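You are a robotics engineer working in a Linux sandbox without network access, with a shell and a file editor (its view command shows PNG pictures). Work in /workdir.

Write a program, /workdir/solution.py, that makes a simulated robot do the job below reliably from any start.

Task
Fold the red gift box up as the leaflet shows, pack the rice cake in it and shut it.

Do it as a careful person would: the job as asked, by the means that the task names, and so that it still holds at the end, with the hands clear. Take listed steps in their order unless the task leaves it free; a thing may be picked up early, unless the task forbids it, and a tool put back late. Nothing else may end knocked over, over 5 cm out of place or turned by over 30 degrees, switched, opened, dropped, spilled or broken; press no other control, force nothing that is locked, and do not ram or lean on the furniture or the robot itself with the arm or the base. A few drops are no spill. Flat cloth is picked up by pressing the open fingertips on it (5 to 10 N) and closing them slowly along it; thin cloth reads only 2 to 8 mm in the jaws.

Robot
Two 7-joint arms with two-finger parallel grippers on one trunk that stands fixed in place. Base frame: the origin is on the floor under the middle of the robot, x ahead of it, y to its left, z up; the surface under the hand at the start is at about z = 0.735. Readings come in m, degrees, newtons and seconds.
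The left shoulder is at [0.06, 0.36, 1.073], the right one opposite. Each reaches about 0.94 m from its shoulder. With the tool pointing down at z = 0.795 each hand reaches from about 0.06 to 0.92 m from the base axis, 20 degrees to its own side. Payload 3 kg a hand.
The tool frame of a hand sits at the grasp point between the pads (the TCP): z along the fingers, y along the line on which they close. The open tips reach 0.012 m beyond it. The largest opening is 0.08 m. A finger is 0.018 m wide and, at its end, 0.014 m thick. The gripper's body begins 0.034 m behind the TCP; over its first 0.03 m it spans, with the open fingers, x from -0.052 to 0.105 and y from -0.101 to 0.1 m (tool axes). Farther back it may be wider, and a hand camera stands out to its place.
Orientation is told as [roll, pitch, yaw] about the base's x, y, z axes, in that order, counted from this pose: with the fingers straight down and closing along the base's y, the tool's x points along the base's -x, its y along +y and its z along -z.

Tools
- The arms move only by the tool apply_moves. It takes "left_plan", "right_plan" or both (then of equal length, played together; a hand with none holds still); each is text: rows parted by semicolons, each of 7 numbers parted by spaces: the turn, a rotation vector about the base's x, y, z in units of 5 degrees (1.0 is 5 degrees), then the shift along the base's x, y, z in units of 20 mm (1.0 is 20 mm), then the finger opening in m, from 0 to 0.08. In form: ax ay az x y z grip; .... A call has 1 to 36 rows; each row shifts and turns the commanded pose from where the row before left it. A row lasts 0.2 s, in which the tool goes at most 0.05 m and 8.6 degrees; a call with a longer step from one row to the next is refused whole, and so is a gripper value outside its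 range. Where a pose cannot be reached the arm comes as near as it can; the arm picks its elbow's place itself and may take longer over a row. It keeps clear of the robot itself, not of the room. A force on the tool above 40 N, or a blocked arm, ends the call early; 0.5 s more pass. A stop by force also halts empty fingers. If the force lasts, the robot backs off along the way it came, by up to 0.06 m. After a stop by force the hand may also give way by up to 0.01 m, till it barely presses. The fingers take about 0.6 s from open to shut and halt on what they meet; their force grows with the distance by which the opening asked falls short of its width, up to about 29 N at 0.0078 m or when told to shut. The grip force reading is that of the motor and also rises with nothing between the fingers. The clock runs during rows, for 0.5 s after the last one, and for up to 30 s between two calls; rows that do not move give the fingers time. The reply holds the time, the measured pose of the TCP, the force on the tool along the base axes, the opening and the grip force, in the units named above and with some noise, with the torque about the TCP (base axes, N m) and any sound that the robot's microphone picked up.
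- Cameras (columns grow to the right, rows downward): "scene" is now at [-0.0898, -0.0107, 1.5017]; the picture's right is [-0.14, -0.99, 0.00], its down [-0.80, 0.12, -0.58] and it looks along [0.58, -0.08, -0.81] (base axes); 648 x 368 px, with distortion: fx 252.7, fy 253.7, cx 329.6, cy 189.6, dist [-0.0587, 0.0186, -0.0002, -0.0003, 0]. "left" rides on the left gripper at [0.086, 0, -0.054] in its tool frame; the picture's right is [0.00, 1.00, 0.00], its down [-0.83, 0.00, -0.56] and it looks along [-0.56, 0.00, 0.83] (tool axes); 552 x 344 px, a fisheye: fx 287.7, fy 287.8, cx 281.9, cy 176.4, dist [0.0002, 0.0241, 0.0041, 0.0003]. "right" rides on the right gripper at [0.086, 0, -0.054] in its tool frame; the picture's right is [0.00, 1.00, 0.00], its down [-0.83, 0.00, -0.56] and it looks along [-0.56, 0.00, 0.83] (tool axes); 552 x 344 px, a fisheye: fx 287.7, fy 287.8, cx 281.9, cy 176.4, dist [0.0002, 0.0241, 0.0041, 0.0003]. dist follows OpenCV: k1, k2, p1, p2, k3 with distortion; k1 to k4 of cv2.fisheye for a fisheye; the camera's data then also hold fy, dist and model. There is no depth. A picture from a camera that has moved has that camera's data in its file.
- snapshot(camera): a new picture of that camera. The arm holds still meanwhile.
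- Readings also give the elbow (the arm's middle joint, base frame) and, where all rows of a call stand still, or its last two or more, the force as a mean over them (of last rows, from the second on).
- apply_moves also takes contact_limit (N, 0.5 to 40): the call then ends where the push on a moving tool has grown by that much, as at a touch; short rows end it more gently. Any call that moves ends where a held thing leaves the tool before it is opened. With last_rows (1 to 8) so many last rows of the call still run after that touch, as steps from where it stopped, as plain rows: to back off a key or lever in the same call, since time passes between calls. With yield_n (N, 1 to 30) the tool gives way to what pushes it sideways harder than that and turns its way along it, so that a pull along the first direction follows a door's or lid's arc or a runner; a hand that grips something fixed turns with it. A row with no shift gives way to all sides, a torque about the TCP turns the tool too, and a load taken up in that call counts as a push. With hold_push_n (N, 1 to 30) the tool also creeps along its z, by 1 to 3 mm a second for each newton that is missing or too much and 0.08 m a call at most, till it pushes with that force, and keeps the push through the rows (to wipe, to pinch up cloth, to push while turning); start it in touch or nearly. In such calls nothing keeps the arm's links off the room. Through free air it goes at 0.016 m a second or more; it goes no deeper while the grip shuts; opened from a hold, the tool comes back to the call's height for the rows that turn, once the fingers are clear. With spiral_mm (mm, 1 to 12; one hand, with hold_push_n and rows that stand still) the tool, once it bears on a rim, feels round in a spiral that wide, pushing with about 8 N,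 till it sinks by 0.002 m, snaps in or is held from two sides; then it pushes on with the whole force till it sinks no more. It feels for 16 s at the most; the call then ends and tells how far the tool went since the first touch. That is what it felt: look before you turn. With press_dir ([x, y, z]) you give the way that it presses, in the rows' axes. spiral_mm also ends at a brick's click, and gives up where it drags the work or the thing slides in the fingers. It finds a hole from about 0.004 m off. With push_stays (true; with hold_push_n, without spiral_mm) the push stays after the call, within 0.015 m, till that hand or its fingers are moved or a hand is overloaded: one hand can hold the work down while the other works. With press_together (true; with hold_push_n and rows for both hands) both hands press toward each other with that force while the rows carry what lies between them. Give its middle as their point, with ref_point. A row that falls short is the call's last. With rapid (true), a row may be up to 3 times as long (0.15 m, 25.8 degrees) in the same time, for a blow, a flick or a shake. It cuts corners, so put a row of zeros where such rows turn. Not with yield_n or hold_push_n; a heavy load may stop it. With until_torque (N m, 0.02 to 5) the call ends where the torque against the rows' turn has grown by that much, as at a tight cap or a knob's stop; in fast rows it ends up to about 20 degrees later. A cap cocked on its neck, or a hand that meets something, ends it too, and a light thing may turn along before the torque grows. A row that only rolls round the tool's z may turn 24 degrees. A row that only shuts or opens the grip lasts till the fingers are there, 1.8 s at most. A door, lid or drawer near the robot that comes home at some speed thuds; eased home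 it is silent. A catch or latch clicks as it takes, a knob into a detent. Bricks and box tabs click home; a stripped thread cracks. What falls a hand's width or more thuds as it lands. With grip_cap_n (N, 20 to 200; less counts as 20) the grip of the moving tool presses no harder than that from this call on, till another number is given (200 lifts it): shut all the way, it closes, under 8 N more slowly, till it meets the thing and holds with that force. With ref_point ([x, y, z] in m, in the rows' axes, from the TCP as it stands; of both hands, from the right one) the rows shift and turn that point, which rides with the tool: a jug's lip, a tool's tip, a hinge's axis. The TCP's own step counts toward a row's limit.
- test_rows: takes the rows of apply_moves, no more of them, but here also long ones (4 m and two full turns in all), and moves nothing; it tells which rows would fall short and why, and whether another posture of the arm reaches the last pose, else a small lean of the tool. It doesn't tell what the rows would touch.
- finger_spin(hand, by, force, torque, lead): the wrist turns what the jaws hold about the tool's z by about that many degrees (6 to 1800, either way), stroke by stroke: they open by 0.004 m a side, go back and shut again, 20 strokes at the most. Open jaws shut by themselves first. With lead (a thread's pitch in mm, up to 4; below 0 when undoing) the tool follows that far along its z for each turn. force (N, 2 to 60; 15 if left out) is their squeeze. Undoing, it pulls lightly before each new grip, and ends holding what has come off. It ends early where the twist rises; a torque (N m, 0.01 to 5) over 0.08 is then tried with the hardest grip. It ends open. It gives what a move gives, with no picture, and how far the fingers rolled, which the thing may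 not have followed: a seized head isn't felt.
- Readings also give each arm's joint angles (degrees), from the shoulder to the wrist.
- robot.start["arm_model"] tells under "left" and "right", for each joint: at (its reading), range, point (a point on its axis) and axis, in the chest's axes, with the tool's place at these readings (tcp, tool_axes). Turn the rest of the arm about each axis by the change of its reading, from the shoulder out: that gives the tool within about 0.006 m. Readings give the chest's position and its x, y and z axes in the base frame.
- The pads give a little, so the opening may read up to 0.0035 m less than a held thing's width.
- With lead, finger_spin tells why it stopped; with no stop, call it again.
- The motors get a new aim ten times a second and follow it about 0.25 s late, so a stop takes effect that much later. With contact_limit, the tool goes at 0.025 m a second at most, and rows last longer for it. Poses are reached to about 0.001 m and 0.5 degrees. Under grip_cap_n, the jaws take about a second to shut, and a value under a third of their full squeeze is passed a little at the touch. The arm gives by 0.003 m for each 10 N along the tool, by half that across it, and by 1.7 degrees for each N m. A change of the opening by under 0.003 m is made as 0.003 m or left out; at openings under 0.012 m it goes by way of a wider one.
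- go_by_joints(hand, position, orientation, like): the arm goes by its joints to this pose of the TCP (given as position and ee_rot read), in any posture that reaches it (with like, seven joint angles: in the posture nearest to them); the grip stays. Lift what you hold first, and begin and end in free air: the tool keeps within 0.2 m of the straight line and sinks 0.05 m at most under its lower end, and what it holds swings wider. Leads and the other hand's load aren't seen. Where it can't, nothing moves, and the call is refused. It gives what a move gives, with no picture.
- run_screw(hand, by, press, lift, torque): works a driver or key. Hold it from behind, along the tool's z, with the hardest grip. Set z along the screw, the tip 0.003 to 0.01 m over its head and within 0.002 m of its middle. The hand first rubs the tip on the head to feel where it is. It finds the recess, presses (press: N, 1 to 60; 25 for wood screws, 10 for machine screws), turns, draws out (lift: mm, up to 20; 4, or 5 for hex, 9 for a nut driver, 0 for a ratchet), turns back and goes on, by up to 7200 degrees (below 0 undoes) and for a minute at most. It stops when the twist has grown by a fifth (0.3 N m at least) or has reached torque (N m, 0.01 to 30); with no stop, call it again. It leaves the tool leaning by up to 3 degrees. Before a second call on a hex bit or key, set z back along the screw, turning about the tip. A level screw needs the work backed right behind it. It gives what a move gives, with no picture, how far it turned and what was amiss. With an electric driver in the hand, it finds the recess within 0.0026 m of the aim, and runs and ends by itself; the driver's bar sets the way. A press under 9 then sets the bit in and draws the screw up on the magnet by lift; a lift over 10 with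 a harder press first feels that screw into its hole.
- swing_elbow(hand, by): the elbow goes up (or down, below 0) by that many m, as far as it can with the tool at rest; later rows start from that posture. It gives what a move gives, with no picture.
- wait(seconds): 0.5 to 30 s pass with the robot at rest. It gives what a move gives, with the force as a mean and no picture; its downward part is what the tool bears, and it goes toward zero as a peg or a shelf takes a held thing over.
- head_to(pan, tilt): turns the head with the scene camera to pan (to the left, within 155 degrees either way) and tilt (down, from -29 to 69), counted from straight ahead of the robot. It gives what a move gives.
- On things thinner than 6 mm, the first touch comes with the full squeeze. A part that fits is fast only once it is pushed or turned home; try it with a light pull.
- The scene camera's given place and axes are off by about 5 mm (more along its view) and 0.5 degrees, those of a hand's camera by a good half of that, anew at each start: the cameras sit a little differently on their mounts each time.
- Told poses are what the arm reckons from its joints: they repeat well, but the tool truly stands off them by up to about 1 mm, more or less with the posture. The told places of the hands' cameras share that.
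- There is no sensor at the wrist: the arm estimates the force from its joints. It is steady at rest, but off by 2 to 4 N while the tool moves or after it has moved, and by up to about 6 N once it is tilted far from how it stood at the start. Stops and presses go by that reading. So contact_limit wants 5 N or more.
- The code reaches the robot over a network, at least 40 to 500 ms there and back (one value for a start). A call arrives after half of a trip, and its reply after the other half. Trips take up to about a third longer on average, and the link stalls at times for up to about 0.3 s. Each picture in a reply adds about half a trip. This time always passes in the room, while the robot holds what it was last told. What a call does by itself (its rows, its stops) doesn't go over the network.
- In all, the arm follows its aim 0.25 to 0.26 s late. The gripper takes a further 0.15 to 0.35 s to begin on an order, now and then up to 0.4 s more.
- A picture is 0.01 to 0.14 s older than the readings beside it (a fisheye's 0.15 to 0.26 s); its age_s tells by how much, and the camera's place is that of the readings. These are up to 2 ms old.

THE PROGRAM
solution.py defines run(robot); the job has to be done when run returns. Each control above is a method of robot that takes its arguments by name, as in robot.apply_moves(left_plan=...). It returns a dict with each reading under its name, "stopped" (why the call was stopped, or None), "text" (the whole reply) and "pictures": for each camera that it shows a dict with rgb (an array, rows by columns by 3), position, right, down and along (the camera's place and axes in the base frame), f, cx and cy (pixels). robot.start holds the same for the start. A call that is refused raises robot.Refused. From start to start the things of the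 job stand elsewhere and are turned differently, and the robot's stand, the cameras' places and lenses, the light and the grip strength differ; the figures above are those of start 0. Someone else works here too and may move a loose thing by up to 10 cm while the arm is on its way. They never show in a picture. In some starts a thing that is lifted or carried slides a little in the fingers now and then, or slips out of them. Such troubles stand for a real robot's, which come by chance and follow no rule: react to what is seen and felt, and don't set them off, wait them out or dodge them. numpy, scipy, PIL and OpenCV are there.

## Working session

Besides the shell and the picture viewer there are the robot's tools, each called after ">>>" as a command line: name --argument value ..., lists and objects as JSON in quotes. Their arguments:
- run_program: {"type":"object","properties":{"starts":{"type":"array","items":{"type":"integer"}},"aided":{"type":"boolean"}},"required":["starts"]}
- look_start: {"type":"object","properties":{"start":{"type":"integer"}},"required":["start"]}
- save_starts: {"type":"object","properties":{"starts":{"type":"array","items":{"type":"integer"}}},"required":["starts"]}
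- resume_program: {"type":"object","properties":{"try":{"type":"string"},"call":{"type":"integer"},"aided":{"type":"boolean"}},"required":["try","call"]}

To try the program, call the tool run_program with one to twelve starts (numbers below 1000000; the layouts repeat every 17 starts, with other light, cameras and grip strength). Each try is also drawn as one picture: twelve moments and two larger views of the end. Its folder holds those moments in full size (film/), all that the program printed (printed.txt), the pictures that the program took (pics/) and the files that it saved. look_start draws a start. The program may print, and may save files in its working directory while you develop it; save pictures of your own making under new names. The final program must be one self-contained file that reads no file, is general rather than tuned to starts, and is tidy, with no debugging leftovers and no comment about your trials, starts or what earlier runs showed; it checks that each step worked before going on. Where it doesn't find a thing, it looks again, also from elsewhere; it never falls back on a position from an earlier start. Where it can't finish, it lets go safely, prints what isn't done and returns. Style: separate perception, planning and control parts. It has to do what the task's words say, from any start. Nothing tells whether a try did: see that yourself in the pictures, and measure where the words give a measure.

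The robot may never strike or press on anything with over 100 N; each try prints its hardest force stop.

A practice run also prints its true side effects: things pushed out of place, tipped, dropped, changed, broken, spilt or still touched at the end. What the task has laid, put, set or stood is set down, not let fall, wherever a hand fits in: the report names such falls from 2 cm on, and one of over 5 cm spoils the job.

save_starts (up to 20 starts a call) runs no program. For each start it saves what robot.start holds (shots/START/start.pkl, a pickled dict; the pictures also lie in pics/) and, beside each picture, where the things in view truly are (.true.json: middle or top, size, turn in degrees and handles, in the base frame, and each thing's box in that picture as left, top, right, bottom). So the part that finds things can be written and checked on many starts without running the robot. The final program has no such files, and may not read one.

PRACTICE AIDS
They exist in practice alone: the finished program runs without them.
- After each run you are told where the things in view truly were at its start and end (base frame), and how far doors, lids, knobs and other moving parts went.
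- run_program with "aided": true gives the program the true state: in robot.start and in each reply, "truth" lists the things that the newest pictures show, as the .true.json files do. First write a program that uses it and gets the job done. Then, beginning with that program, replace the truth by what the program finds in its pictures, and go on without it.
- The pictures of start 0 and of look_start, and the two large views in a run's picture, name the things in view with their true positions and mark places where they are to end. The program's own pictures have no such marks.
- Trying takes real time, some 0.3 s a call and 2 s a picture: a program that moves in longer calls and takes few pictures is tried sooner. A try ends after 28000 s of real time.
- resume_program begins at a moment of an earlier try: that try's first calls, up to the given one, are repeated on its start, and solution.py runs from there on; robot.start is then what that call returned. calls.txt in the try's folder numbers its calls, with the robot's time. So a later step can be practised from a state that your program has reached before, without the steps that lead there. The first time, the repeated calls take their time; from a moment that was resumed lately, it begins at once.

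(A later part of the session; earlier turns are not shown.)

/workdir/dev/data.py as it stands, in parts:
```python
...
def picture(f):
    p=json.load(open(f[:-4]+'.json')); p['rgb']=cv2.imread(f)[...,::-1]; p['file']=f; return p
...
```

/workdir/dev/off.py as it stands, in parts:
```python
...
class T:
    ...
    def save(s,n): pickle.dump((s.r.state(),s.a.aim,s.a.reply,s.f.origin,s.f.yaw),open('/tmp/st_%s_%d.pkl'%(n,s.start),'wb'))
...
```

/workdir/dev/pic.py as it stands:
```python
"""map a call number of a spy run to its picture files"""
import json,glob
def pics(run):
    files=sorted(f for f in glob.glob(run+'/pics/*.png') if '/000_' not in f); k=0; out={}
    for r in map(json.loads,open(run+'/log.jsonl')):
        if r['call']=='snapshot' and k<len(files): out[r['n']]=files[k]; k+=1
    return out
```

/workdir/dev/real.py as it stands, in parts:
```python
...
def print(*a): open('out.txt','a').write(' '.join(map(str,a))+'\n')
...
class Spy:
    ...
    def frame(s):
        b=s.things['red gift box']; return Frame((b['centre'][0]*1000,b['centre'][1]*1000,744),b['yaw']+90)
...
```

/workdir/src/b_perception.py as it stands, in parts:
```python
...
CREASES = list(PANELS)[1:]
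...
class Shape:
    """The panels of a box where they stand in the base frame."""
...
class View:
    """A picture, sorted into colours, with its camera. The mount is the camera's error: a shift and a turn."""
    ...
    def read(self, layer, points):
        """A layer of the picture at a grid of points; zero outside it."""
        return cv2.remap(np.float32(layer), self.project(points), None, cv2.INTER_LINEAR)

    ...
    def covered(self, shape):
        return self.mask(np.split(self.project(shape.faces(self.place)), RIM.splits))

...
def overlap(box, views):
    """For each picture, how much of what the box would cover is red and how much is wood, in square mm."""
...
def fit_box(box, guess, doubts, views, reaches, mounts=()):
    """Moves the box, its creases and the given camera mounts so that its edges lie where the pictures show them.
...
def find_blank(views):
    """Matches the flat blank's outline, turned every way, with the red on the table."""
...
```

```bash
cd /workdir; cat src/b_perception.py | sed -n 1,330p
```

```text
# ---------------------------------------------------------------------------------------------
# Perception
# ---------------------------------------------------------------------------------------------

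TABLE_TOP, BOARD = 735.0, 9.0  # the table's height, the board's thickness
CARD = 2.8
EDGE_WORTH = 30
HALF_WIDTH, HALF_LENGTH, WALL, LID = 46.5, 98.3, 59.0, 89.8
CAKE_SIZE = np.array([142.0, 43.0, 41.0])

Panel = namedtuple("Panel", "parent pivot axis outline")
Box = namedtuple("Box", "frame angles")
Cake = namedtuple("Cake", "centre yaw pitch")


def blank_panels():
    """The flat blank, parents first. A panel turns about its pivot and axis; a positive angle folds it up."""
    def across(half):
        return half + [(u, -v) for u, v in half[::-1]]
    panels = {
        "floor": Panel(None, None, None, across([(-HALF_WIDTH, HALF_LENGTH), (HALF_WIDTH, HALF_LENGTH)])),
        "front wall": Panel("floor", (-HALF_WIDTH, 0), (0, 1),
                            across([(-HALF_WIDTH, 95), (-105, 95), (-105, 10), (-95.5, 5)])),
        "back wall": Panel("floor", (HALF_WIDTH, 0), (0, -1), across([(HALF_WIDTH, 95), (105.3, 95)])),
        "lid": Panel("back wall", (105.3, 0), (0, -1), across([(105.3, 87), (195.1, 87)])),
        "tuck flap": Panel("lid", (195.1, 0), (0, -1),
                           across([(195.1, 82), (225, 82), (234, 80), (241, 75), (245.3, 67), (246.4, 59)])),
    }
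    ear = [(49.5, 95), (49.5, 132), (52.5, 136), (86.5, 136), (102.2, 111), (102.2, 95)]
    for hand, side in zip(HANDS, (1, -1)):
        for name, parent, outline in (
                ("front ear", "front wall", [(-u, v) for u, v in ear]),
                ("back ear", "back wall", ear),
                ("lid wing", "lid", [(108, 87), (110, 99), (116, 110), (125, 120), (135.5, 129), (148, 135.5),
                                     (170, 135.5), (187.3, 87)]),
                ("outer wall", "floor", [(46.4, HALF_LENGTH), (47.6, 157.4), (-47.6, 157.4), (-46.4, HALF_LENGTH)]),
                ("wall top", f"{hand} outer wall", [(43.2, 157.4), (43.2, 164.2), (-43.2, 164.2), (-43.2, 157.4)]),
                ("inner wall", f"{hand} wall top", [(43, 164.2), (40.5, 221.5), (-40.5, 221.5), (-43, 164.2)])):
            panels[f"{hand} {name}"] = Panel(parent, (0, side * outline[0][1]), (side, 0),
                                             [(u, side * v) for u, v in outline])
    return panels


PANELS = blank_panels()
CREASES = list(PANELS)[1:]
FLAT = dict.fromkeys(CREASES, 0.0)


class Rim:
    """Points along the outlines of all panels of the flat blank."""

    def __init__(self):
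        rows = []
        for owner, panel in enumerate(PANELS.values()):
            corners = np.array(panel.outline, float)
            for a, b in zip(corners, np.roll(corners, -1, 0)):
                along = (b - a) / np.linalg.norm(b - a)
                outward = np.array([along[1], -along[0]]) * np.sign(cv2.contourArea(corners.astype(np.float32), True))
                for index, point in enumerate(np.linspace(a, b, int(np.linalg.norm(b - a) / 6) + 2, endpoint=False)):
                    beyond = tuple(point + 0.5 * outward)
                    joined = [max(owner, number) for number, other in enumerate(PANELS.values())
                              if cv2.pointPolygonTest(np.float32(other.outline), beyond, False) >= 0]
                    rows.append((*point, 0, *along, 0, *outward, 0, owner, max(joined, default=0), index > 0))
        rows = np.array(rows)
        self.points, self.along, self.outward = rows[:, 0:3], rows[:, 3:6], rows[:, 6:9]
        self.owner, self.joint, self.straight = rows[:, 9].astype(int), rows[:, 10].astype(int), rows[:, 11] > 0
        self.cut, self.edge = self.joint == 0, np.cumsum(~self.straight)
        self.splits = np.flatnonzero(np.diff(self.owner)) + 1
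        lines = {"floor": set()}
        for name in CREASES:
            lines[name] = lines[PANELS[name].parent] | {name}
        self.moved_by = np.array([[crease in line for crease in CREASES] for line in lines.values()])[self.owner]


RIM = Rim()


class Shape:
    """The panels of a box where they stand in the base frame."""

    def __init__(self, box):
        placed = {"floor": (box.frame.axes, box.frame.to_base((0, 0, CARD / 2)))}
        self.creases = []
        for name in CREASES:
            panel = PANELS[name]
            axes, origin = placed[panel.parent]
            pivot, axis = np.array([*panel.pivot, 0.0]), np.array([*panel.axis, 0.0])
            folded = axes @ cv2.Rodrigues(axis * np.radians(box.angles[name]))[0]
            placed[name] = folded, origin + axes @ pivot - folded @ pivot
            self.creases.append((origin + axes @ pivot, axes @ axis))
        self.axes, self.origins = (np.array(part) for part in zip(*placed.values()))
        self.normals = self.axes[RIM.owner, :, 2]
        self.middle = self.turned(RIM.points) + self.origins[RIM.owner]
        mitres = np.tan(np.radians([0, *(min(box.angles[name], 100) for name in CREASES)]) / 2)[RIM.joint, None]
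        self.inward = (self.normals - mitres * self.turned(RIM.outward)) * CARD / 2

    def turned(self, vectors):
        return np.einsum("nij,nj->ni", self.axes[RIM.owner], vectors)

    def faces(self, place):
        """The rim points on those sides of the card that face a camera."""
        return self.middle + self.inward * np.sign(((place - self.middle) * self.normals).sum(1, keepdims=True))

    def hidden(self, place, points, owners):
        """Which points lie behind another panel."""
        hidden = np.zeros(len(points), bool)
        for index, (panel, axes, origin) in enumerate(zip(PANELS.values(), self.axes, self.origins)):
            eye, ends = (place - origin) @ axes, (points - origin) @ axes
            behind = np.flatnonzero((ends[:, 2] * np.sign(eye[2]) < 0) & (owners != index))
            spots = eye[:2] + (ends[behind, :2] - eye[:2]) * (eye[2] / (eye[2] - ends[behind, 2:]))
            corners = cv2.convexHull(np.float32(panel.outline))[:, 0]
            sides, offsets = np.roll(corners, -1, 0) - corners, spots[:, None] - corners
            hidden[behind] |= (sides[:, 0] * offsets[..., 1] > sides[:, 1] * offsets[..., 0]).all(1)
        return hidden


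def closed(layer, size):
    """The layer with its narrow gaps filled."""
    disc = cv2.getStructuringElement(cv2.MORPH_ELLIPSE, (size, size))
    return cv2.morphologyEx(np.uint8(layer), cv2.MORPH_CLOSE, disc).view(bool)


class View:
    """A picture, sorted into colours, with its camera. The mount is the camera's error: a shift and a turn."""

    def __init__(self, picture, mount):
        self.picture, self.mount = picture, mount
        self.told = np.array([picture[axis] for axis in ("right", "down", "along")])
        r, g, b = cv2.split(cv2.GaussianBlur(np.float32(picture["rgb"]), (0, 0), 0.6))
        self.tone = g - 0.47 * r
        self.red = (self.tone < 0) & (r > 14)
        self.green = (g > 0.92 * r) & (b < 0.74 * g) & (g > 14)
        self.wood = (self.tone > 0) & (b < 0.8 * g) & (r > 14) & ~self.green
        self.pale = self.wood & (g > 0.68 * r)
        self.leaf = closed(self.green, 9)  # with the strings round it
        self.card = closed(self.red, 7)  # with the gold print on it
        self.ground = self.wood & ~self.card

    @property
    def place(self):
        return np.array(self.picture["position"]) * 1000 + self.mount[:3] @ self.told

    def project(self, points):
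        picture, k = self.picture, self.picture["dist"]
        x, y, z = np.moveaxis((points - self.place) @ self.told.T @ cv2.Rodrigues(self.mount[3:])[0], -1, 0)
        if picture.get("model") == "fisheye":
            radius = np.hypot(x, y) + 1e-9
            angle = np.arctan2(radius, z)
            scale = angle * np.polyval([*k[3::-1], 1], angle ** 2) / radius
            x, y = x * scale, y * scale
        else:
            x, y = x / np.maximum(z, 1), y / np.maximum(z, 1)
            square = x * x + y * y
            scale = np.polyval([k[4], k[1], k[0], 1], square) + 2 * k[2] * y + 2 * k[3] * x
            x, y = x * scale + k[3] * square, y * scale + k[2] * square
        pixels = np.stack([picture["f"] * x + picture["cx"], picture["fy"] * y + picture["cy"]], -1)
        return np.clip(pixels, -3000, 3000).astype(np.float32)

    def read(self, layer, points):
        """A layer of the picture at a grid of points; zero outside it."""
        return cv2.remap(np.float32(layer), self.project(points), None, cv2.INTER_LINEAR)

    @property
    def pixel_area(self):
        """Of a pixel a little over the board, in square mm."""
        return (max(self.place[2] - TABLE_TOP - 30, 120) / self.picture["f"]) ** 2

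    def mask(self, polygons):
        mask = np.zeros(self.red.shape, np.uint8)
        for polygon in polygons:
            cv2.fillPoly(mask, [np.int32(polygon * 16)], 1, shift=4)
        return mask

    def within(self, layer, points):
        """The sum of a layer over the convex outline of the points, in square mm."""
        outline = cv2.convexHull(self.project(points))[:, 0]
        low, high = np.int32(outline.min(0)).clip(0), np.int32(outline.max(0) + 2).clip(0)
        patch = layer[low[1]:high[1], low[0]:high[0]]
        if not patch.size:
            return 0.0
        mask = cv2.fillConvexPoly(np.zeros(np.multiply(patch.shape, 4), np.uint8),
                                  np.int32((outline - low + 0.375) * 64), 255, shift=4)
        share = cv2.resize(mask, patch.shape[::-1], interpolation=cv2.INTER_AREA) / 255
        return (share * patch).sum() * (np.linalg.norm(points.mean(0) - self.place) / self.picture["f"]) ** 2

    def covered(self, shape):
        return self.mask(np.split(self.project(shape.faces(self.place)), RIM.splits))

    def edges(self, shape, reach):
        """Looks across the card's edges in sight for where red gives way to wood, or to the tan of a cut edge.

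        Gives the rim points found, their places, the directions across, how far out the edges lie and how surely.
        """
        faces, outward = shape.faces(self.place), shape.turned(RIM.outward)
        distance = np.linalg.norm(faces - self.place, axis=1)
        rays, pixel = (faces - self.place) / distance[:, None], distance / self.picture["f"]
        across = np.cross(shape.turned(RIM.along), rays)
        slant = np.linalg.norm(across, axis=1)
        across *= (np.sign((across * outward).sum(1)) / (slant + 1e-9))[:, None]
        beyond = faces + across * np.maximum(2.0, 2 * pixel)[:, None]
        bare = self.read(self.covered(shape), beyond[None])[0] < 0.1
        cut_shows = RIM.cut & ((outward * rays).sum(1) * CARD < -1.2 * pixel)
        chosen = np.flatnonzero(RIM.straight & (bare | cut_shows) & (distance > 35) & (slant > 0.3)
                                & (np.abs((shape.normals * rays).sum(1)) > 0.18))
        chosen = chosen[~shape.hidden(self.place, faces[chosen], RIM.owner[chosen])]
        step = np.maximum(0.8 * pixel[chosen], reach / 12)
        offsets = step[:, None] * np.arange(-14, 15)
        lines = faces[chosen, None] + offsets[..., None] * across[chosen, None]
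        tone, red, wood = (self.read(layer, lines) if len(chosen) else offsets
                           for layer in (self.tone, self.red, self.wood))
        rise = tone[:, 2:] - tone[:, :-2]
        peaks = (rise[:, 1:-1] >= rise[:, :-2]) & (rise[:, 1:-1] > rise[:, 2:])
        peaks &= (red[:, :-4] > 0.6) & (wood[:, 4:] > 0.6)
        nearness = 1 - (offsets[:, 2:-2] / np.maximum(reach, 2.5 * step)[:, None]) ** 2
        merit = np.where(peaks, np.sqrt(np.maximum(rise[:, 1:-1], 0)) * nearness, 0)
        found = np.flatnonzero(merit.max(1) > 0)
        best = merit[found].argmax(1)
        before, peak, after = (rise[found, best + index] for index in range(3))
        offset = offsets[found, best + 2] + step[found] * (after - before) / (4 * peak - 2 * after - 2 * before)
        chosen = chosen[found]
        return chosen, faces[chosen], across[chosen], offset, np.hypot(0.7, 0.5 * pixel[chosen])


def climb(score, start, strides, rounds):
    """Pattern search: each number moves by its stride for as long as the score rises, then the strides are halved."""
    best = np.array(start, float)
    top = score(best)
    for scale in 0.5 ** np.arange(rounds):
        rising = True
        while rising:
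            rising = False
            for move in np.vstack([np.diag(strides), -np.diag(strides)]) * scale:
                while (value := score(best + move)) > top:
                    best, top, rising = best + move, value, True
    return best


def overlap(box, views):
    """For each picture, how much of what the box would cover is red and how much is wood, in square mm."""
    shape, areas = Shape(box), []
    for view in views:
        covered = view.covered(shape).view(bool)
        areas.append([np.count_nonzero(covered & layer) * view.pixel_area for layer in (view.card, view.ground)])
    return np.transpose(areas)


def silhouette(box, views):
    red, wood = overlap(box, views)
    return (red - wood).sum()


def likeness(box, views):
    """How well silhouettes and edges suit the pictures; an edge point that is met counts as a patch of silhouette."""
    shape = Shape(box)
    met = sum(np.exp(-(view.edges(shape, 4)[3] / 2.5) ** 2).sum() for view in views)
    return silhouette(box, views) + EDGE_WORTH * met


def unexpected(box, guess):
    """What speaks against a box that differs from the one expected, in square mm of silhouette."""
    swept = sum(cv2.contourArea(np.float32(PANELS[crease].outline)) * abs(box.angles[crease] - guess.angles[crease])
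                for crease in CREASES)
    return swept / 200 + 20 * np.linalg.norm(box.frame.origin - guess.frame.origin)


def search_creases(box, creases, score):
    for crease in creases:
        angles = [angle for angle in box.angles[crease] + np.arange(-96, 97, 6) if -70 <= angle <= 135]
        box = max((box._replace(angles={**box.angles, crease: angle}) for angle in angles), key=score)
    return box


def search_place(box, views, span):
    """The place within a span of the expected one that suits the silhouettes best."""
    def score(move):
        return silhouette(box._replace(frame=box.frame.moved(move[0], move[1], yaw=move[2])), views)
    grid = np.arange(-span, span + 1, 30)
    u, v, yaw = climb(score, max(((u, v, 0) for u in grid for v in grid), key=score), (12, 12, 8), 3)
    return box._replace(frame=box.frame.moved(u, v, yaw=yaw))


def fit_box(box, guess, doubts, views, reaches, mounts=()):
    """Moves the box, its creases and the given camera mounts so that its edges lie where the pictures show them.

    The doubts tell how far u, v, yaw and each crease may be from the guess. Also gives how many edge points agree.
    """
    doubt = np.array([*doubts] + [3, 3, 3, 0.006, 0.006, 0.006] * len(mounts))
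    change = np.concatenate([guess.frame.from_base(box.frame.origin)[:2], [box.frame.yaw - guess.frame.yaw],
                             [box.angles[crease] - guess.angles[crease] for crease in CREASES], *mounts])
    for reach in reaches:
        shape, rates, errors, crowds = Shape(box), [], [], []
        pivots, axes = np.array(shape.creases).transpose(1, 0, 2)
        for view in views:
            chosen, points, across, offset, noise = view.edges(shape, reach)
            spin = np.cross(points - box.frame.origin, across)[:, 2:]
            folds = (np.cross(points[:, None] - pivots, across[:, None]) * axes).sum(2) * RIM.moved_by[chosen]
            camera = -np.hstack([across @ view.told.T, np.cross(points - view.place, across) @ view.told.T])
            columns = [across @ guess.frame.axes[:, :2], np.radians(spin), np.radians(folds)]
            columns += [camera * (view.mount is mount) for mount in mounts]
            rates.append(np.hstack(columns) / noise[:, None])
            errors.append(offset / noise)
            crowds.append(np.bincount(RIM.edge[chosen])[RIM.edge[chosen]])
        rates, errors, step = np.vstack(rates), np.concatenate(errors), np.zeros(len(change))
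        worth = 1 / (1 + np.concatenate(crowds) / 3)  # the points of one edge err together
        for _ in range(4):
            weighted = rates.T * worth / (1 + ((errors - rates @ step) / (0.55 * reach)) ** 2) ** 2
            trust = 1 / (doubt ** 2 + (change + step) ** 2 / 10)
            step = np.linalg.solve(weighted @ rates + np.diag(trust), weighted @ errors - trust * change)
        change += step
        box = Box(guess.frame.moved(*change[:2], yaw=change[2]),
                  {crease: guess.angles[crease] + fold for crease, fold in zip(CREASES, change[3:])})
        for mount, error in zip(mounts, change[len(doubts):].reshape(-1, 6)):
            mount[:] = error
    return box, np.count_nonzero(np.abs(errors - rates @ step) < 1.5)


def locate_box(guess, views, changed, before, play):
    """The box near its expected place, with the changed creases measured anew; None if the pictures do not show it.

    Next to the expected angles, the likeliest are those from before the last step. The play is the doubt of the place.
    """
    undone = guess._replace(angles={**guess.angles, **{crease: before[crease] for crease in changed}})
    clear = [view for view in views if np.linalg.norm(Shape(guess).middle - view.place, axis=1).min() > 50]
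    doubts = [play, play, play / 2]
    doubts += [6 if crease in changed else 3 if 8 < abs(guess.angles[crease]) < 80 else 2 for crease in CREASES]

    def merit(measure):
        return lambda box: measure(box, clear) - min(unexpected(box, guess), unexpected(box, undone) + 400)
```

```bash
cd /workdir; python3 -c "
from PIL import Image
import glob
fs=['004_scene','005_left','006_right','008_scene','009_left','010_right']
ims=[Image.open('runs/092_start637/pics/%s.png'%f).convert('RGB') for f in fs]
W=Image.new('RGB',(648+552*2,368*2))
for i,im in enumerate(ims):
    x=[0,648,1200][i%3]; W.paste(im,(x,368*(i//3)))
W.save('/tmp/m.png')"
```

```text
(no output)
```

View /tmp/m.png

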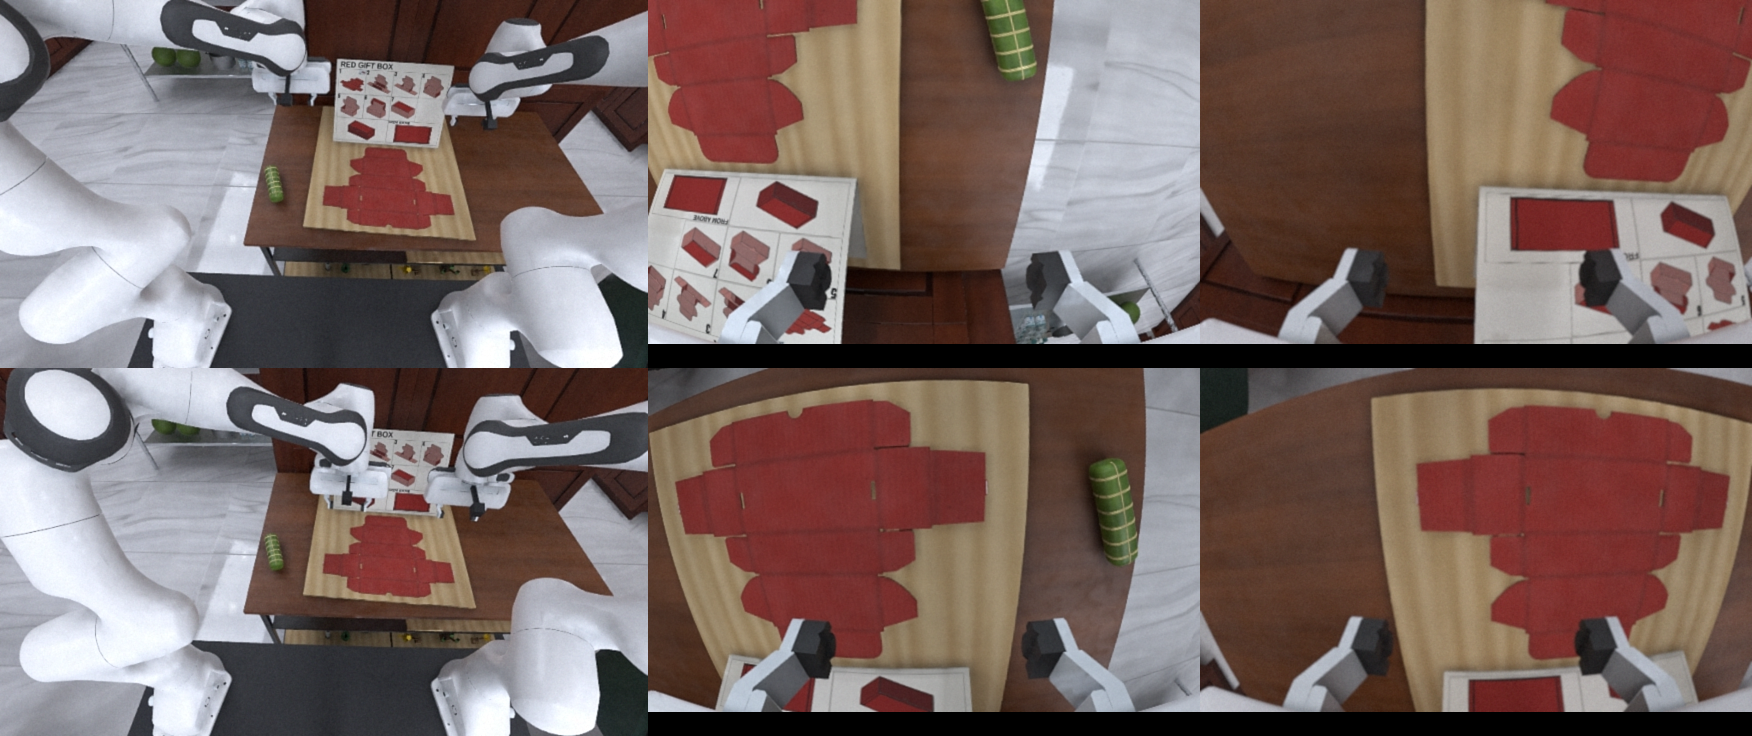

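```bash
cd /workdir; cat src/b_perception.py | sed -n 330,560p
```

```text
        return lambda box: measure(box, clear) - min(unexpected(box, guess), unexpected(box, undone) + 400)

    def fitted(box):
        return fit_box(box, guess, doubts, views, (10, 6, 4, 2.5))[0]
    rough = search_creases(guess, changed, merit(silhouette))
    fits = [fitted(guess), fitted(rough)]
    for span in (0, 120):
        moved = search_creases(search_place(rough, clear, span), changed, merit(silhouette))
        fits += [fitted(moved), fitted(moved._replace(angles=undone.angles))]
        best = search_creases(max(fits, key=merit(likeness)), changed, merit(likeness))
        box, agreeing = fit_box(best, guess, doubts, views, (5, 3.5, 2.5))
        red, wood = overlap(box, clear)
        if agreeing >= 25 and np.median(wood / (red + 500)) < 0.3:
            return box
    return None


def level_grid(frame, us, vs, z):
    return frame.to_base(np.stack(np.meshgrid(us, vs, [z], indexing="ij"), -1)[:, :, 0])


def plan_view(views, layer, frame, us, vs, z):
    """The share of the pictures that show a colour at each point of a level grid."""
    grid = level_grid(frame, us, vs, z)
    return (sum(view.read(getattr(view, layer), grid) for view in views)
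            / (sum(view.read(view.red | view.wood | view.green, grid) for view in views) + 0.01))


GROUND = Frame((0, 0, TABLE_TOP + BOARD), 0)
GROUND_GRID = np.arange(100, 1100, 5.0), np.arange(-700, 700, 5.0)


def find_blank(views):
    """Matches the flat blank's outline, turned every way, with the red on the table."""
    red = plan_view(views, "red", GROUND, *GROUND_GRID, CARD)
    matches = []
    for yaw in range(-90, 91, 5):
        pattern = np.zeros((111, 111), np.float32)
        for panel in PANELS.values():
            corners = np.array(panel.outline) @ turn("z", yaw)[:2, :2].T / 5 + 55
            cv2.fillPoly(pattern, [np.int32(corners[:, ::-1].round())], 1)
        weights = 2 * pattern - cv2.dilate(pattern, np.ones((9, 9)))
        _, match, _, (column, row) = cv2.minMaxLoc(cv2.matchTemplate(red, weights, cv2.TM_CCORR))
        matches.append((match / pattern.sum(), GROUND_GRID[0][row + 55], GROUND_GRID[1][column + 55], yaw))
    match, x, y, yaw = max(matches)
    return Box(GROUND.moved(x, y, yaw=yaw), FLAT) if match > 0.5 else None


BOARD_HALF = np.array([310.0, 275.0])


def find_board(views, blank):
    """The middle of the pale board on which the blank lies."""
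    us, vs = np.arange(-400, 700, 4.0), np.arange(-500, 500, 4.0)
    paleness = 2 * plan_view(views, "pale", blank, us, vs, 0) - plan_view(views, "wood", blank, us, vs, 0)
    grid = np.stack(np.meshgrid(*(np.arange(2 - half, half, 4) for half in BOARD_HALF)))

    def score(place):
        u, v = np.tensordot(turn("z", place[2])[:2, :2], grid, 1) + place[:2, None, None]
        return cv2.remap(paleness, np.float32(v - vs[0]) / 4, np.float32(u - us[0]) / 4, cv2.INTER_LINEAR).sum()
    u, v, yaw = climb(score, (BOARD_HALF[0] - 125, 0, 0), (16, 16, 4), 4)
    return blank.moved(u, v, yaw=yaw)


CAKE_HULL = np.array([(along, girth * np.cos(angle), girth * np.sin(angle))
                      for along, girth in ((-1, 0.7), (-0.9, 1), (0.9, 1), (1, 0.7))
                      for angle in np.arange(16) * np.pi / 8]) * CAKE_SIZE / 2


def cake_hull(cake, margin=0):
    return CAKE_HULL * (1 + 2 * margin / CAKE_SIZE) @ (turn("z", cake.yaw) @ turn("y", cake.pitch)).T + cake.centre


def resting_height(board, place, yaw):
    """A cake whose middle is off the board lies on the table, or leans on the board's edge."""
    line = board.from_base(Frame((*place, 0), yaw).to_base([(along, 0, 0) for along in range(-60, 61, 10)]))
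    off_board = (np.abs(line[:, :2]) > BOARD_HALF).any(1).mean()
    return TABLE_TOP + CAKE_SIZE[2] / 2 + (BOARD / max(1, 2 * off_board) if off_board < 1 else 0)


def fit_cake(cake, views):
    """The pose nearby whose silhouettes hold the most green and the least else.

    Also gives by how many square mm the green prevails within them, less the green that is left around them.
    A picture in which something stands before the cake does not count.
    """
    layers = [2 * np.float32(view.leaf) - (view.leaf | view.wood | view.red) for view in views]

    def score(pose):
        hull = cake_hull(Cake(pose[:3], *pose[3:]))
        green = sum(max(view.within(layer, hull), 0) for view, layer in zip(views, layers))
        return green - 30 * (pose[2] - cake.centre[2]) ** 2 - 3 * pose[4] ** 2
    pose = climb(score, [*cake.centre, cake.yaw, cake.pitch], (4, 4, 4, 4, 4), 4)
    fitted = Cake(pose[:3], *pose[3:])
    around = [view.within(view.leaf, cake_hull(fitted, 20)) - view.within(view.leaf, cake_hull(fitted, 4))
              for view in views]
    return fitted, score(pose) - sum(around)


def find_cake(views, board, near, radius):
    """Tries the cake on every patch of green that lies within a radius of a place."""
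    frame = Frame((*near[:2], TABLE_TOP + (BOARD + CAKE_SIZE[2]) / 2), 0)
    offsets = np.arange(-radius - 70, radius + 70, 5.0)
    green = np.uint8(plan_view(views, "green", frame, offsets, offsets, 0) > 0.55)
    green = cv2.morphologyEx(green, cv2.MORPH_CLOSE, np.ones((3, 3)))
    patches, count = ndimage.label(green)
    fits = [(None, 2500)]
    for cells in (offsets[np.argwhere(patches == label + 1)] for label in range(count)):
        if 60 < len(cells) < 700 and np.linalg.norm(cells.mean(0)) < radius:
            place, along = near[:2] + cells.mean(0), np.linalg.eigh(np.cov(cells.T))[1][:, 1]
            yaw = np.degrees(np.arctan2(along[1], along[0]))
            fits.append(fit_cake(Cake(np.append(place, resting_height(board, place, yaw)), yaw, 0), views))
    return max(fits, key=lambda fit: fit[1])[0]


def follow_cake(views, board, cake):
    """The cake where it was last seen, or else near by."""
    fitted, score = fit_cake(cake, views)
    return fitted if score > 3000 else find_cake(views, board, cake.centre, 200)


def cake_is_at(views, cake):
    """Whether green fills the cake's outline, but for what the fingers hide and what lies in shadow."""
    hull = cake_hull(cake)
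    green = sum(view.within(view.leaf, hull) for view in views)
    return green > 0.33 * sum(view.within(np.ones_like(view.leaf), hull) for view in views)


def cake_is_inside(box, views):
    """Whether green shows in the box's mouth, and none on the rim or beside the box."""
    def green(margin):
        corners = [(u * (HALF_WIDTH + margin), v * (HALF_LENGTH + margin), WALL) for u in (-1, 1) for v in (-1, 1)]
        return sum(view.within(view.leaf, box.frame.to_base(corners)) for view in views)
    return green(6) > 1200 and green(40) < 1.15 * green(6)


def lid_is_down(box, views):
    """Whether the gold print on the lid shows in the box's mouth."""
    mouth = level_grid(box.frame, np.arange(-38, 20, 2), np.arange(-76, 77, 2), WALL + CARD)
    return np.median([view.read(view.wood, mouth).mean() for view in views]) > 0.17


class Eyes:
    """Takes pictures with all three cameras and keeps the errors of their mounts."""

    def __init__(self, arms):
        self.arms, self.mounts = arms, {camera: np.zeros(6) for camera in ("scene", *HANDS)}

    def views(self):
        return [View(self.arms.call("snapshot", camera=camera)["pictures"][camera], mount)
                for camera, mount in self.mounts.items()]

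    def calibrate(self, blank, views):
        """Fits the flat blank and the mounts together; None if the pictures do not agree on one place."""
        blank, agreeing = fit_box(blank, blank, [8, 8, 3] + [2] * len(CREASES), views, (12, 8, 5, 3, 2.5, 2.5),
                                  list(self.mounts.values()))
        red, wood = overlap(blank, views)
        if agreeing >= 600 and (wood <= 0.15 * red).all():
            return blank._replace(angles=FLAT)
        for mount in self.mounts.values():
            mount[:] = 0
        return None
```

```bash
cd /workdir; cat src/d_job.py | sed -n 1,215p; cat dev/v7.py | head -70
```

```text
# ---------------------------------------------------------------------------------------------
# The job, step by step
# ---------------------------------------------------------------------------------------------

PLAIN, MIRRORED = 1, -1  # mirrored, a plan for the right hand and side is played by the left hand on the left side
SIDE = {PLAIN: "right", MIRRORED: "left"}
TRIES = 3
ARM_STIFFNESS = 4.5  # N for each mm


class GiveUp(Exception):
    """A step did not work however often it was tried."""


class Job:
    def __init__(self, robot):
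        self.arms = Arms(robot)
        self.eyes = Eyes(self.arms)
        self.box = self.board = self.cake = None
        self.seen = FLAT
        self.moved_last = ()

    # Means that all steps share

    def now(self, side):
        return self.arms.aimed(self.box.frame.mirrored(side))

    def angle(self, crease):
        return self.box.angles[crease]

    def wall_and_lid(self):
        return self.angle("back wall"), self.angle("back wall") + self.angle("lid")

    def expect(self, angles, shift=0):
        self.box = Box(self.box.frame.moved(shift), {**self.box.angles, **angles})

    def play(self, side, beats, later=(), **options):
        """After a stop, a hand that holds the box goes back to where it began."""
        frame, before = self.box.frame.mirrored(side), self.now(side)
        hands = {hand for each in beats for hand in each.ways}
        pinching = {hand for hand in hands if self.arms.pinches(frame.hand(hand))}
        self.moved_last = [frame.hand(hand) for hand in hands]
        try:
            self.arms.play(frame, beats, later, **options)
        except Trouble:
            pinching = {hand for hand in pinching if self.arms.pinches(frame.hand(hand))}
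            holders = {hand: before[hand] for hand in HANDS if hand not in hands or hand in pinching}
            if holders:
                self.arms.play(frame, [beat(FOLD, **holders)])
            raise

    def within_reach(self, side, plans):
        """The first of the plans that stretches neither arm, else the one that stretches them least."""
        frame = self.box.frame.mirrored(side)

        def stretch(plan):
            return max(self.arms.arm[frame.hand(hand)].stretch(frame.pose_to_base(pose)) for each in plan
                       for hand, way in each.ways.items() for pose in way)
        return min(plans, key=lambda plan: max(stretch(plan), 1))

    def bear_down(self, side, hand, force):
        """A hand that touches the card sinks or rises until it presses with about that force."""
        missing = force - self.arms.force(self.box.frame.mirrored(side).hand(hand))[2]
        if abs(missing) > 3:
            self.play(side, bear_down(self.now(side), hand, np.clip(missing / ARM_STIFFNESS, -3, 3.5)))

    def back_off(self):
        free = [hand for hand in self.moved_last if not self.arms.pinches(hand)]
        for plan in (draw_back, stand_up) if free else ():
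            with contextlib.suppress(Trouble):
                self.arms.play(GROUND, plan(self.arms.aimed(GROUND), free))
                return

    def park_hands(self):
        for side in (PLAIN, MIRRORED):
            self.play(side, park(self.now(side)))

    def mend_postures(self):
        """An idle arm that has got into a cramped posture takes up a roomy one on the way down to its parking place."""
        for side, hand in SIDE.items():
            now = self.now(side)
            idle = now["right"].point[2] > 70 and not self.arms.pinches(hand) and not hold_now(self.now(PLAIN))
            if idle and self.arms.is_cramped(hand):
                with contextlib.suppress(Trouble):
                    self.play(side, park(now, 120))
                    self.arms.spread_elbow(hand, self.box.frame.mirrored(side).pose_to_base(PARKED))

    def look(self, changed=()):
        """Measures the box anew; if it is not to be made out, again from farther off."""
        for _ in range(TRIES):
            held = any(map(self.arms.pinches, HANDS))
            box = locate_box(self.box, self.eyes.views(), changed, self.seen, 1.2 if held else 3)
            if box:
                self.box, self.seen = box, box.angles
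                return
            self.back_off()
        raise GiveUp("the box is not to be seen")

    def attempt(self, what, step, *arguments):
        """Repeats a step until it tells that it has worked."""
        for _ in range(TRIES):
            if self.board:
                self.mend_postures()
            try:
                if step(*arguments):
                    return
                print(f"Trying to {what}: it has not worked yet.")
            except Trouble as trouble:
                print(f"Trying to {what}: {trouble}.")
                self.back_off()
                if self.board:
                    self.look([crease for crease in ("front wall", "back wall", "lid") if self.angle(crease) < 80])
        raise GiveUp(f"could not {what}")

    def folded(self, crease, expected, least):
        """Looks whether a crease has been folded far enough."""
        self.expect({crease: expected})
        self.look([crease])
        return (self.angle(crease) - least) * (expected - least) >= 0

    def hold(self, side, hand, plan):
        """Unless the hand pinches card already, it takes hold by the plan."""
        def take():
            self.play(side, plan(self.now(side)))
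            if not self.arms.pinches(holder):
                raise Trouble("the jaws are empty")
            return True
        holder = self.box.frame.mirrored(side).hand(hand)
        if not self.arms.pinches(holder):
            self.attempt("take hold of the box", take)

    def hold_front_wall(self, side=PLAIN):
        self.hold(side, "left", lambda now: take_front_wall(now, self.angle("front wall")))

    def hold_right_wall(self):
        self.hold(PLAIN, "right", lambda _: clamp_side())

    def hold_left_wall(self):
        self.hold(PLAIN, "left", take_side_wall)

    def hold_lid(self, low):
        self.hold(MIRRORED, "left", lambda now: take_lid(now, *self.wall_and_lid(), low))

    def regrip_lid(self, changed, low):
        """Lets the box settle on the board before it is measured."""
        self.play(MIRRORED, set_gap(self.now(MIRRORED), "left", 30))
        self.look(changed)
        self.play(MIRRORED, retake_lid(*self.wall_and_lid(), low))

    # Finding things and making room

    def survey(self):
        blank = find_blank(self.eyes.views())
        if not blank:
            pan, tilt = self.arms.reply["head pan, tilt"]
            self.arms.call("head_to", pan=-20 * np.sign(pan), tilt=tilt)
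            self.arms.play(GROUND.moved(420, -120), survey(0))
            return False
        self.box, views = blank, []
        for view in (0, 1):
            self.play(PLAIN, survey(view))
            views += self.eyes.views()
        blank = self.eyes.calibrate(find_blank(views) or blank, views)
        if blank:
            self.box, self.board = blank, find_board(views, blank.frame)
            self.cake = find_cake(views, self.board, self.board.origin, 560)
        return bool(blank)

    def search_cake(self):
        """The left hand looks down where the cake was last seen, then round about."""
        if self.now(PLAIN)["right"].point[1] > -100:
            self.play(PLAIN, clear_off(self.now(PLAIN)))
        guess = self.cake or Cake(self.board.to_base((-60, BOARD_HALF[1], 20)), self.board.yaw, 0)
        first = steering(self.board, guess)[0]
        others = [Frame(first.origin + (x, y, 0), -90) for x, y in ((-120, 60), (-60, -150), (-140, -330))]
        for frame in (first, *others):
            self.arms.play(frame, over_cake(self.arms.aimed(frame), 200))
            cake = find_cake(self.eyes.views(), self.board, frame.origin, 260)
            if cake:
                self.cake = cake
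                return
        raise GiveUp("the rice cake is not to be seen")

    def make_room(self):
        for hand in HANDS:
            self.arms.spread_elbow(hand, self.arms.aim[hand])
        self.attempt("find the flat box", self.survey)
        self.attempt("line the rice cake up", self.line_cake_up)
        if not choose_workplace(self.board, self.cake):
            self.attempt("move the rice cake aside", self.move_cake_aside)
        self.play(PLAIN, survey(1))
        self.look()

    def move_cake_aside(self):
        place = choose_cake_place(self.board, self.workplace())
        end = hold_of(self.box.frame, place)
        start = hold_now(self.now(PLAIN)) or self.take_cake(lambda hold: slide_cake(hold, end))
        self.play(PLAIN, slide_cake(start, end))
        self.cake = place
        self.search_cake()
        return np.linalg.norm(self.cake.centre - place.centre) < 30

    def workplace(self):
        return choose_workplace(self.board, self.cake) or choose_workplace(self.board) or self.board.moved(-160)

    # Leaflet step 2: front and back wall

    def fold_long_walls(self):
        side = MIRRORED if self.box.frame.yaw > 20 else PLAIN
        self.attempt("ease the back crease", self.ease_back_crease, side)
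        self.attempt("fold the front wall", self.fold_front_wall, side)
        self.attempt("fold the back wall", self.fold_back_wall, side)
        self.attempt("bring the box to the workplace", self.carry_box, side)
"""all box looks of spy runs.  L=load_looks(glob) ; each: run,n,label,guess,changed,got,true,fresh,views()"""
exec(open('/workdir/dev/off.py').read()); exec(open('/workdir/dev/data.py').read()); exec(open('/workdir/dev/pic.py').read())
from types import SimpleNamespace as NS
S2={v:k for k,v in LONG.items()}
def tobox(b): return b and Box(Frame(*b[0]),b[1])
def load_looks(pattern,what='box'):
    out=[]
    for run in sorted(glob.glob('/workdir/runs/'+pattern)):
        if not os.path.exists(run+'/looks.jsonl'): continue
        P=pics(run); T={}; th={}; when={}; R={}
        for r in map(json.loads,open(run+'/log.jsonl')):
            for t in r.get('truth',[]): th[t['name']]=t; when[t['name']]=r['n']
            T[r['n']]=(dict(th),{k for k,n in when.items() if n>r['n']-3}); R[r['n']]={**R.get(r['n']-1,{}),**r}
        lab={}; last=''
        for l in open(run+'/out.txt'):
            w=l.split()
            if w and w[0].isdigit(): last=w[1]
            elif len(w)>1 and w[0] in('look','cake','held') and w[1].isdigit(): lab[int(w[1])]=last
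        for k in map(json.loads,open(run+'/looks.jsonl')):
            if k['what']!=what or k['n'] not in P: continue
            n=k['n']; th,fr=T[n]; x=NS(run=run,s=run.split('start')[1],n=n,label=lab.get(n,''),raw=k,th=th,reply=R[n],files=[P[i] for i in (n-2,n-1,n)],mounts=k['mounts'])
            x.true=truth_box(th) if th else None; x.fresh={c for c in CREASES if 'red gift box '+c in fr}
            if what=='box': x.guess=tobox(k['guess']); x.changed=k['changed']; x.got=tobox(k['got'])
            x.views=lambda x=x:[View(picture(f),np.array(x.mounts[f[:-4].split('_')[-1]])) for f in x.files]
            out.append(x)
    return out
def errs(x,b,lim=(5,12)):
    if not b: return 'None',True
    e=err(b,x.true); w={c:b.angles[c]-x.true.angles[c] for c in CREASES if c in x.fresh and abs(b.angles[c]-x.true.angles[c])>lim[S2[c] not in('F','B','Lid')]}
    return '%s %s'%(e,' '.join('%s%+.0f'%(S2[c],d) for c,d in w.items())),bool(np.abs(e*[1,1,1.5]).max()>3.2 or any(c in x.changed or S2[c] in('F','B','Lid') for c in w))
if __name__=='__main__' and len(sys.argv)>1 and sys.argv[1]=='list':
    L=load_looks(sys.argv[2]); print(len(L))
    for x in L:
        t,bad=errs(x,x.got)
        if bad: print(x.s,x.n,x.label[:22],[S2[c] for c in x.changed],'got',t,'| guess',errs(x,x.guess)[0])
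```

```bash
cd /workdir; export OMP_NUM_THREADS=1 OPENBLAS_NUM_THREADS=1; cat > dev/c1.py <<'EOF'
exec(open('/workdir/dev/v7.py').read().split("if __name__")[0])
# calibration figures over all runs with survey pictures
import sys
seen=set()
for run in sorted(glob.glob('/workdir/runs/'+sys.argv[1])):
    fs=sorted(glob.glob(run+'/pics/*.png'))
    fs=[f for f in fs if not os.path.basename(f).startswith('000')][:9]
    if len(fs)<9: continue
    st=run.split('start')[1]
    if st in seen: continue
    seen.add(st)
    mounts={c:np.zeros(6) for c in('scene','left','right')}
    try: V=[View(picture(f),mounts[f[:-4].split('_')[-1]]) for f in fs[3:9]]
    except Exception as e: print(run,e); continue
    b=find_blank(V)
    if not b: print(st,'no blank'); continue
    bl,ag=fit_box(b,b,[8,8,3]+[2]*len(CREASES),V,(12,8,5,3,2.5,2.5),list(mounts.values()))
    red,wood=overlap(bl,V)
    print(st,'agree',ag,'w/r',np.round(wood/(red+1),2),'red',np.round(red/1000), np.round(bl.frame.origin),round(bl.frame.yaw,1))
EOF
python3 dev/c1.py '092*'
```

```text
629 agree 1349 w/r [0. 0. 0. 0. 0. 0.] red [62. 56. 56. 62. 33. 31.] [ 386. -193.  744.] 1.0
630 agree 1428 w/r [0. 0. 0. 0. 0. 0.] red [48. 54. 54. 48. 31. 32.] [425. -85. 744.] -0.8
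631 agree 1366 w/r [0. 0. 0. 0. 0. 0.] red [53. 55. 56. 53. 32. 32.] [370. -21. 744.] -0.1
632 agree 1056 w/r [0. 0. 0. 0. 0. 0.] red [44. 55. 55. 44. 31. 32.] [ 409. -230.  744.] 1.2
633 agree 1351 w/r [0. 0. 0. 0. 0. 0.] red [52. 54. 56. 52. 32. 32.] [ 376. -141.  744.] 3.3
634 agree 1187 w/r [0. 0. 0. 0. 0. 0.] red [45. 53. 54. 45. 31. 32.] [ 465. -136.  744.] 2.6
636 agree 1090 w/r [0. 0. 0. 0. 0. 0.] red [34. 53. 55. 31. 30. 33.] [ 617. -108.  744.] 46.7
637 agree 400 w/r [0. 0. 0. 0. 0. 0.] red [46. 53. 54. 46. 30. 32.] [ 433. -186.  744.] -3.4
639 agree 1280 w/r [0. 0. 0. 0. 0. 0.] red [52. 55. 55. 52. 31. 31.] [ 384. -127.  744.] 1.5
642 agree 1156 w/r [0. 0. 0. 0. 0. 0.] red [49. 55. 54. 49. 32. 31.] [ 420. -109.  744.] 1.5
644 agree 1269 w/r [0. 0. 0. 0. 0. 0.] red [54. 55. 57. 54. 31. 33.] [ 365. -132.  744.] 1.7
645 agree 1483 w/r [0. 0. 0. 0. 0. 0.] red [43. 57. 57. 43. 32. 32.] [476. -72. 744.] 2.5
```

```bash
cd /workdir; export OMP_NUM_THREADS=1 OPENBLAS_NUM_THREADS=1; cat > dev/c2.py <<'EOF'
exec(open('/workdir/dev/v7.py').read().split("if __name__")[0])
# colours of board and blank in the survey pictures of all runs, per camera
import sys
seen=set()
for run in sorted(glob.glob('/workdir/runs/'+sys.argv[1]),reverse=True):
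    fs=sorted(glob.glob(run+'/pics/*.png'))
    fs=[f for f in fs if not os.path.basename(f).startswith('000')][:9]
    if len(fs)<9 or not fs[0].endswith('scene.png') or int(os.path.basename(fs[8])[:3])>16: continue
    st=run.split('start')[1]
    if st in seen: continue
    seen.add(st)
    mounts={c:np.zeros(6) for c in('scene','left','right')}
    try: V=[View(picture(f),mounts[f[:-4].split('_')[-1]]) for f in fs[3:9]]
    except Exception as e: continue
    b=find_blank(V)
    if not b: print(st,'no blank'); continue
    out=[]
    for v in V[3:]:
        m=v.covered(Shape(b)); rgb=cv2.GaussianBlur(np.float32(v.picture['rgb']),(0,0),.6)
        inner=cv2.erode(m,np.ones((9,9)))>0; ring=(cv2.dilate(m,np.ones((21,21)))>0)&~(cv2.dilate(m,np.ones((11,11)))>0)
        R=np.median(rgb[inner],0); W=np.median(rgb[ring],0)
        out.append('R %3.0f %.2f %.2f W %3.0f g/r %.2f b/g %.2f wood %.2f'%(R[0],R[1]/R[0],R[2]/R[1],W[0],W[1]/W[0],W[2]/W[1],v.wood[ring].mean()))
    print(st.rjust(4),' | '.join(out),flush=True)
EOF
python3 dev/c2.py '0[5-9]*' > /tmp/c2.txt; sort -k11 -n /tmp/c2.txt | awk 'NR<=4 || NR>50'; wc -l /tmp/c2.txt
```

```text
 617 R 107 0.36 0.77 W 137 g/r 0.78 b/g 0.63 wood 0.88 | R 105 0.33 0.75 W 125 g/r 0.74 b/g 0.64 wood 0.92 | R 106 0.35 0.79 W 129 g/r 0.76 b/g 0.66 wood 0.89
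 513 R 108 0.33 0.77 W 135 g/r 0.74 b/g 0.64 wood 0.85 | R 108 0.34 0.78 W 124 g/r 0.73 b/g 0.64 wood 0.68 | R 101 0.34 0.77 W 128 g/r 0.74 b/g 0.63 wood 0.88
 621 R  99 0.33 0.76 W 124 g/r 0.73 b/g 0.64 wood 0.86 | R  87 0.33 0.76 W 103 g/r 0.75 b/g 0.64 wood 0.92 | R 103 0.33 0.77 W 127 g/r 0.73 b/g 0.65 wood 0.93
 523 R 127 0.36 0.79 W 161 g/r 0.78 b/g 0.65 wood 0.83 | R 156 0.38 0.82 W 178 g/r 0.81 b/g 0.67 wood 0.88 | R 124 0.37 0.81 W 147 g/r 0.78 b/g 0.67 wood 0.87
31 /tmp/c2.txt
```

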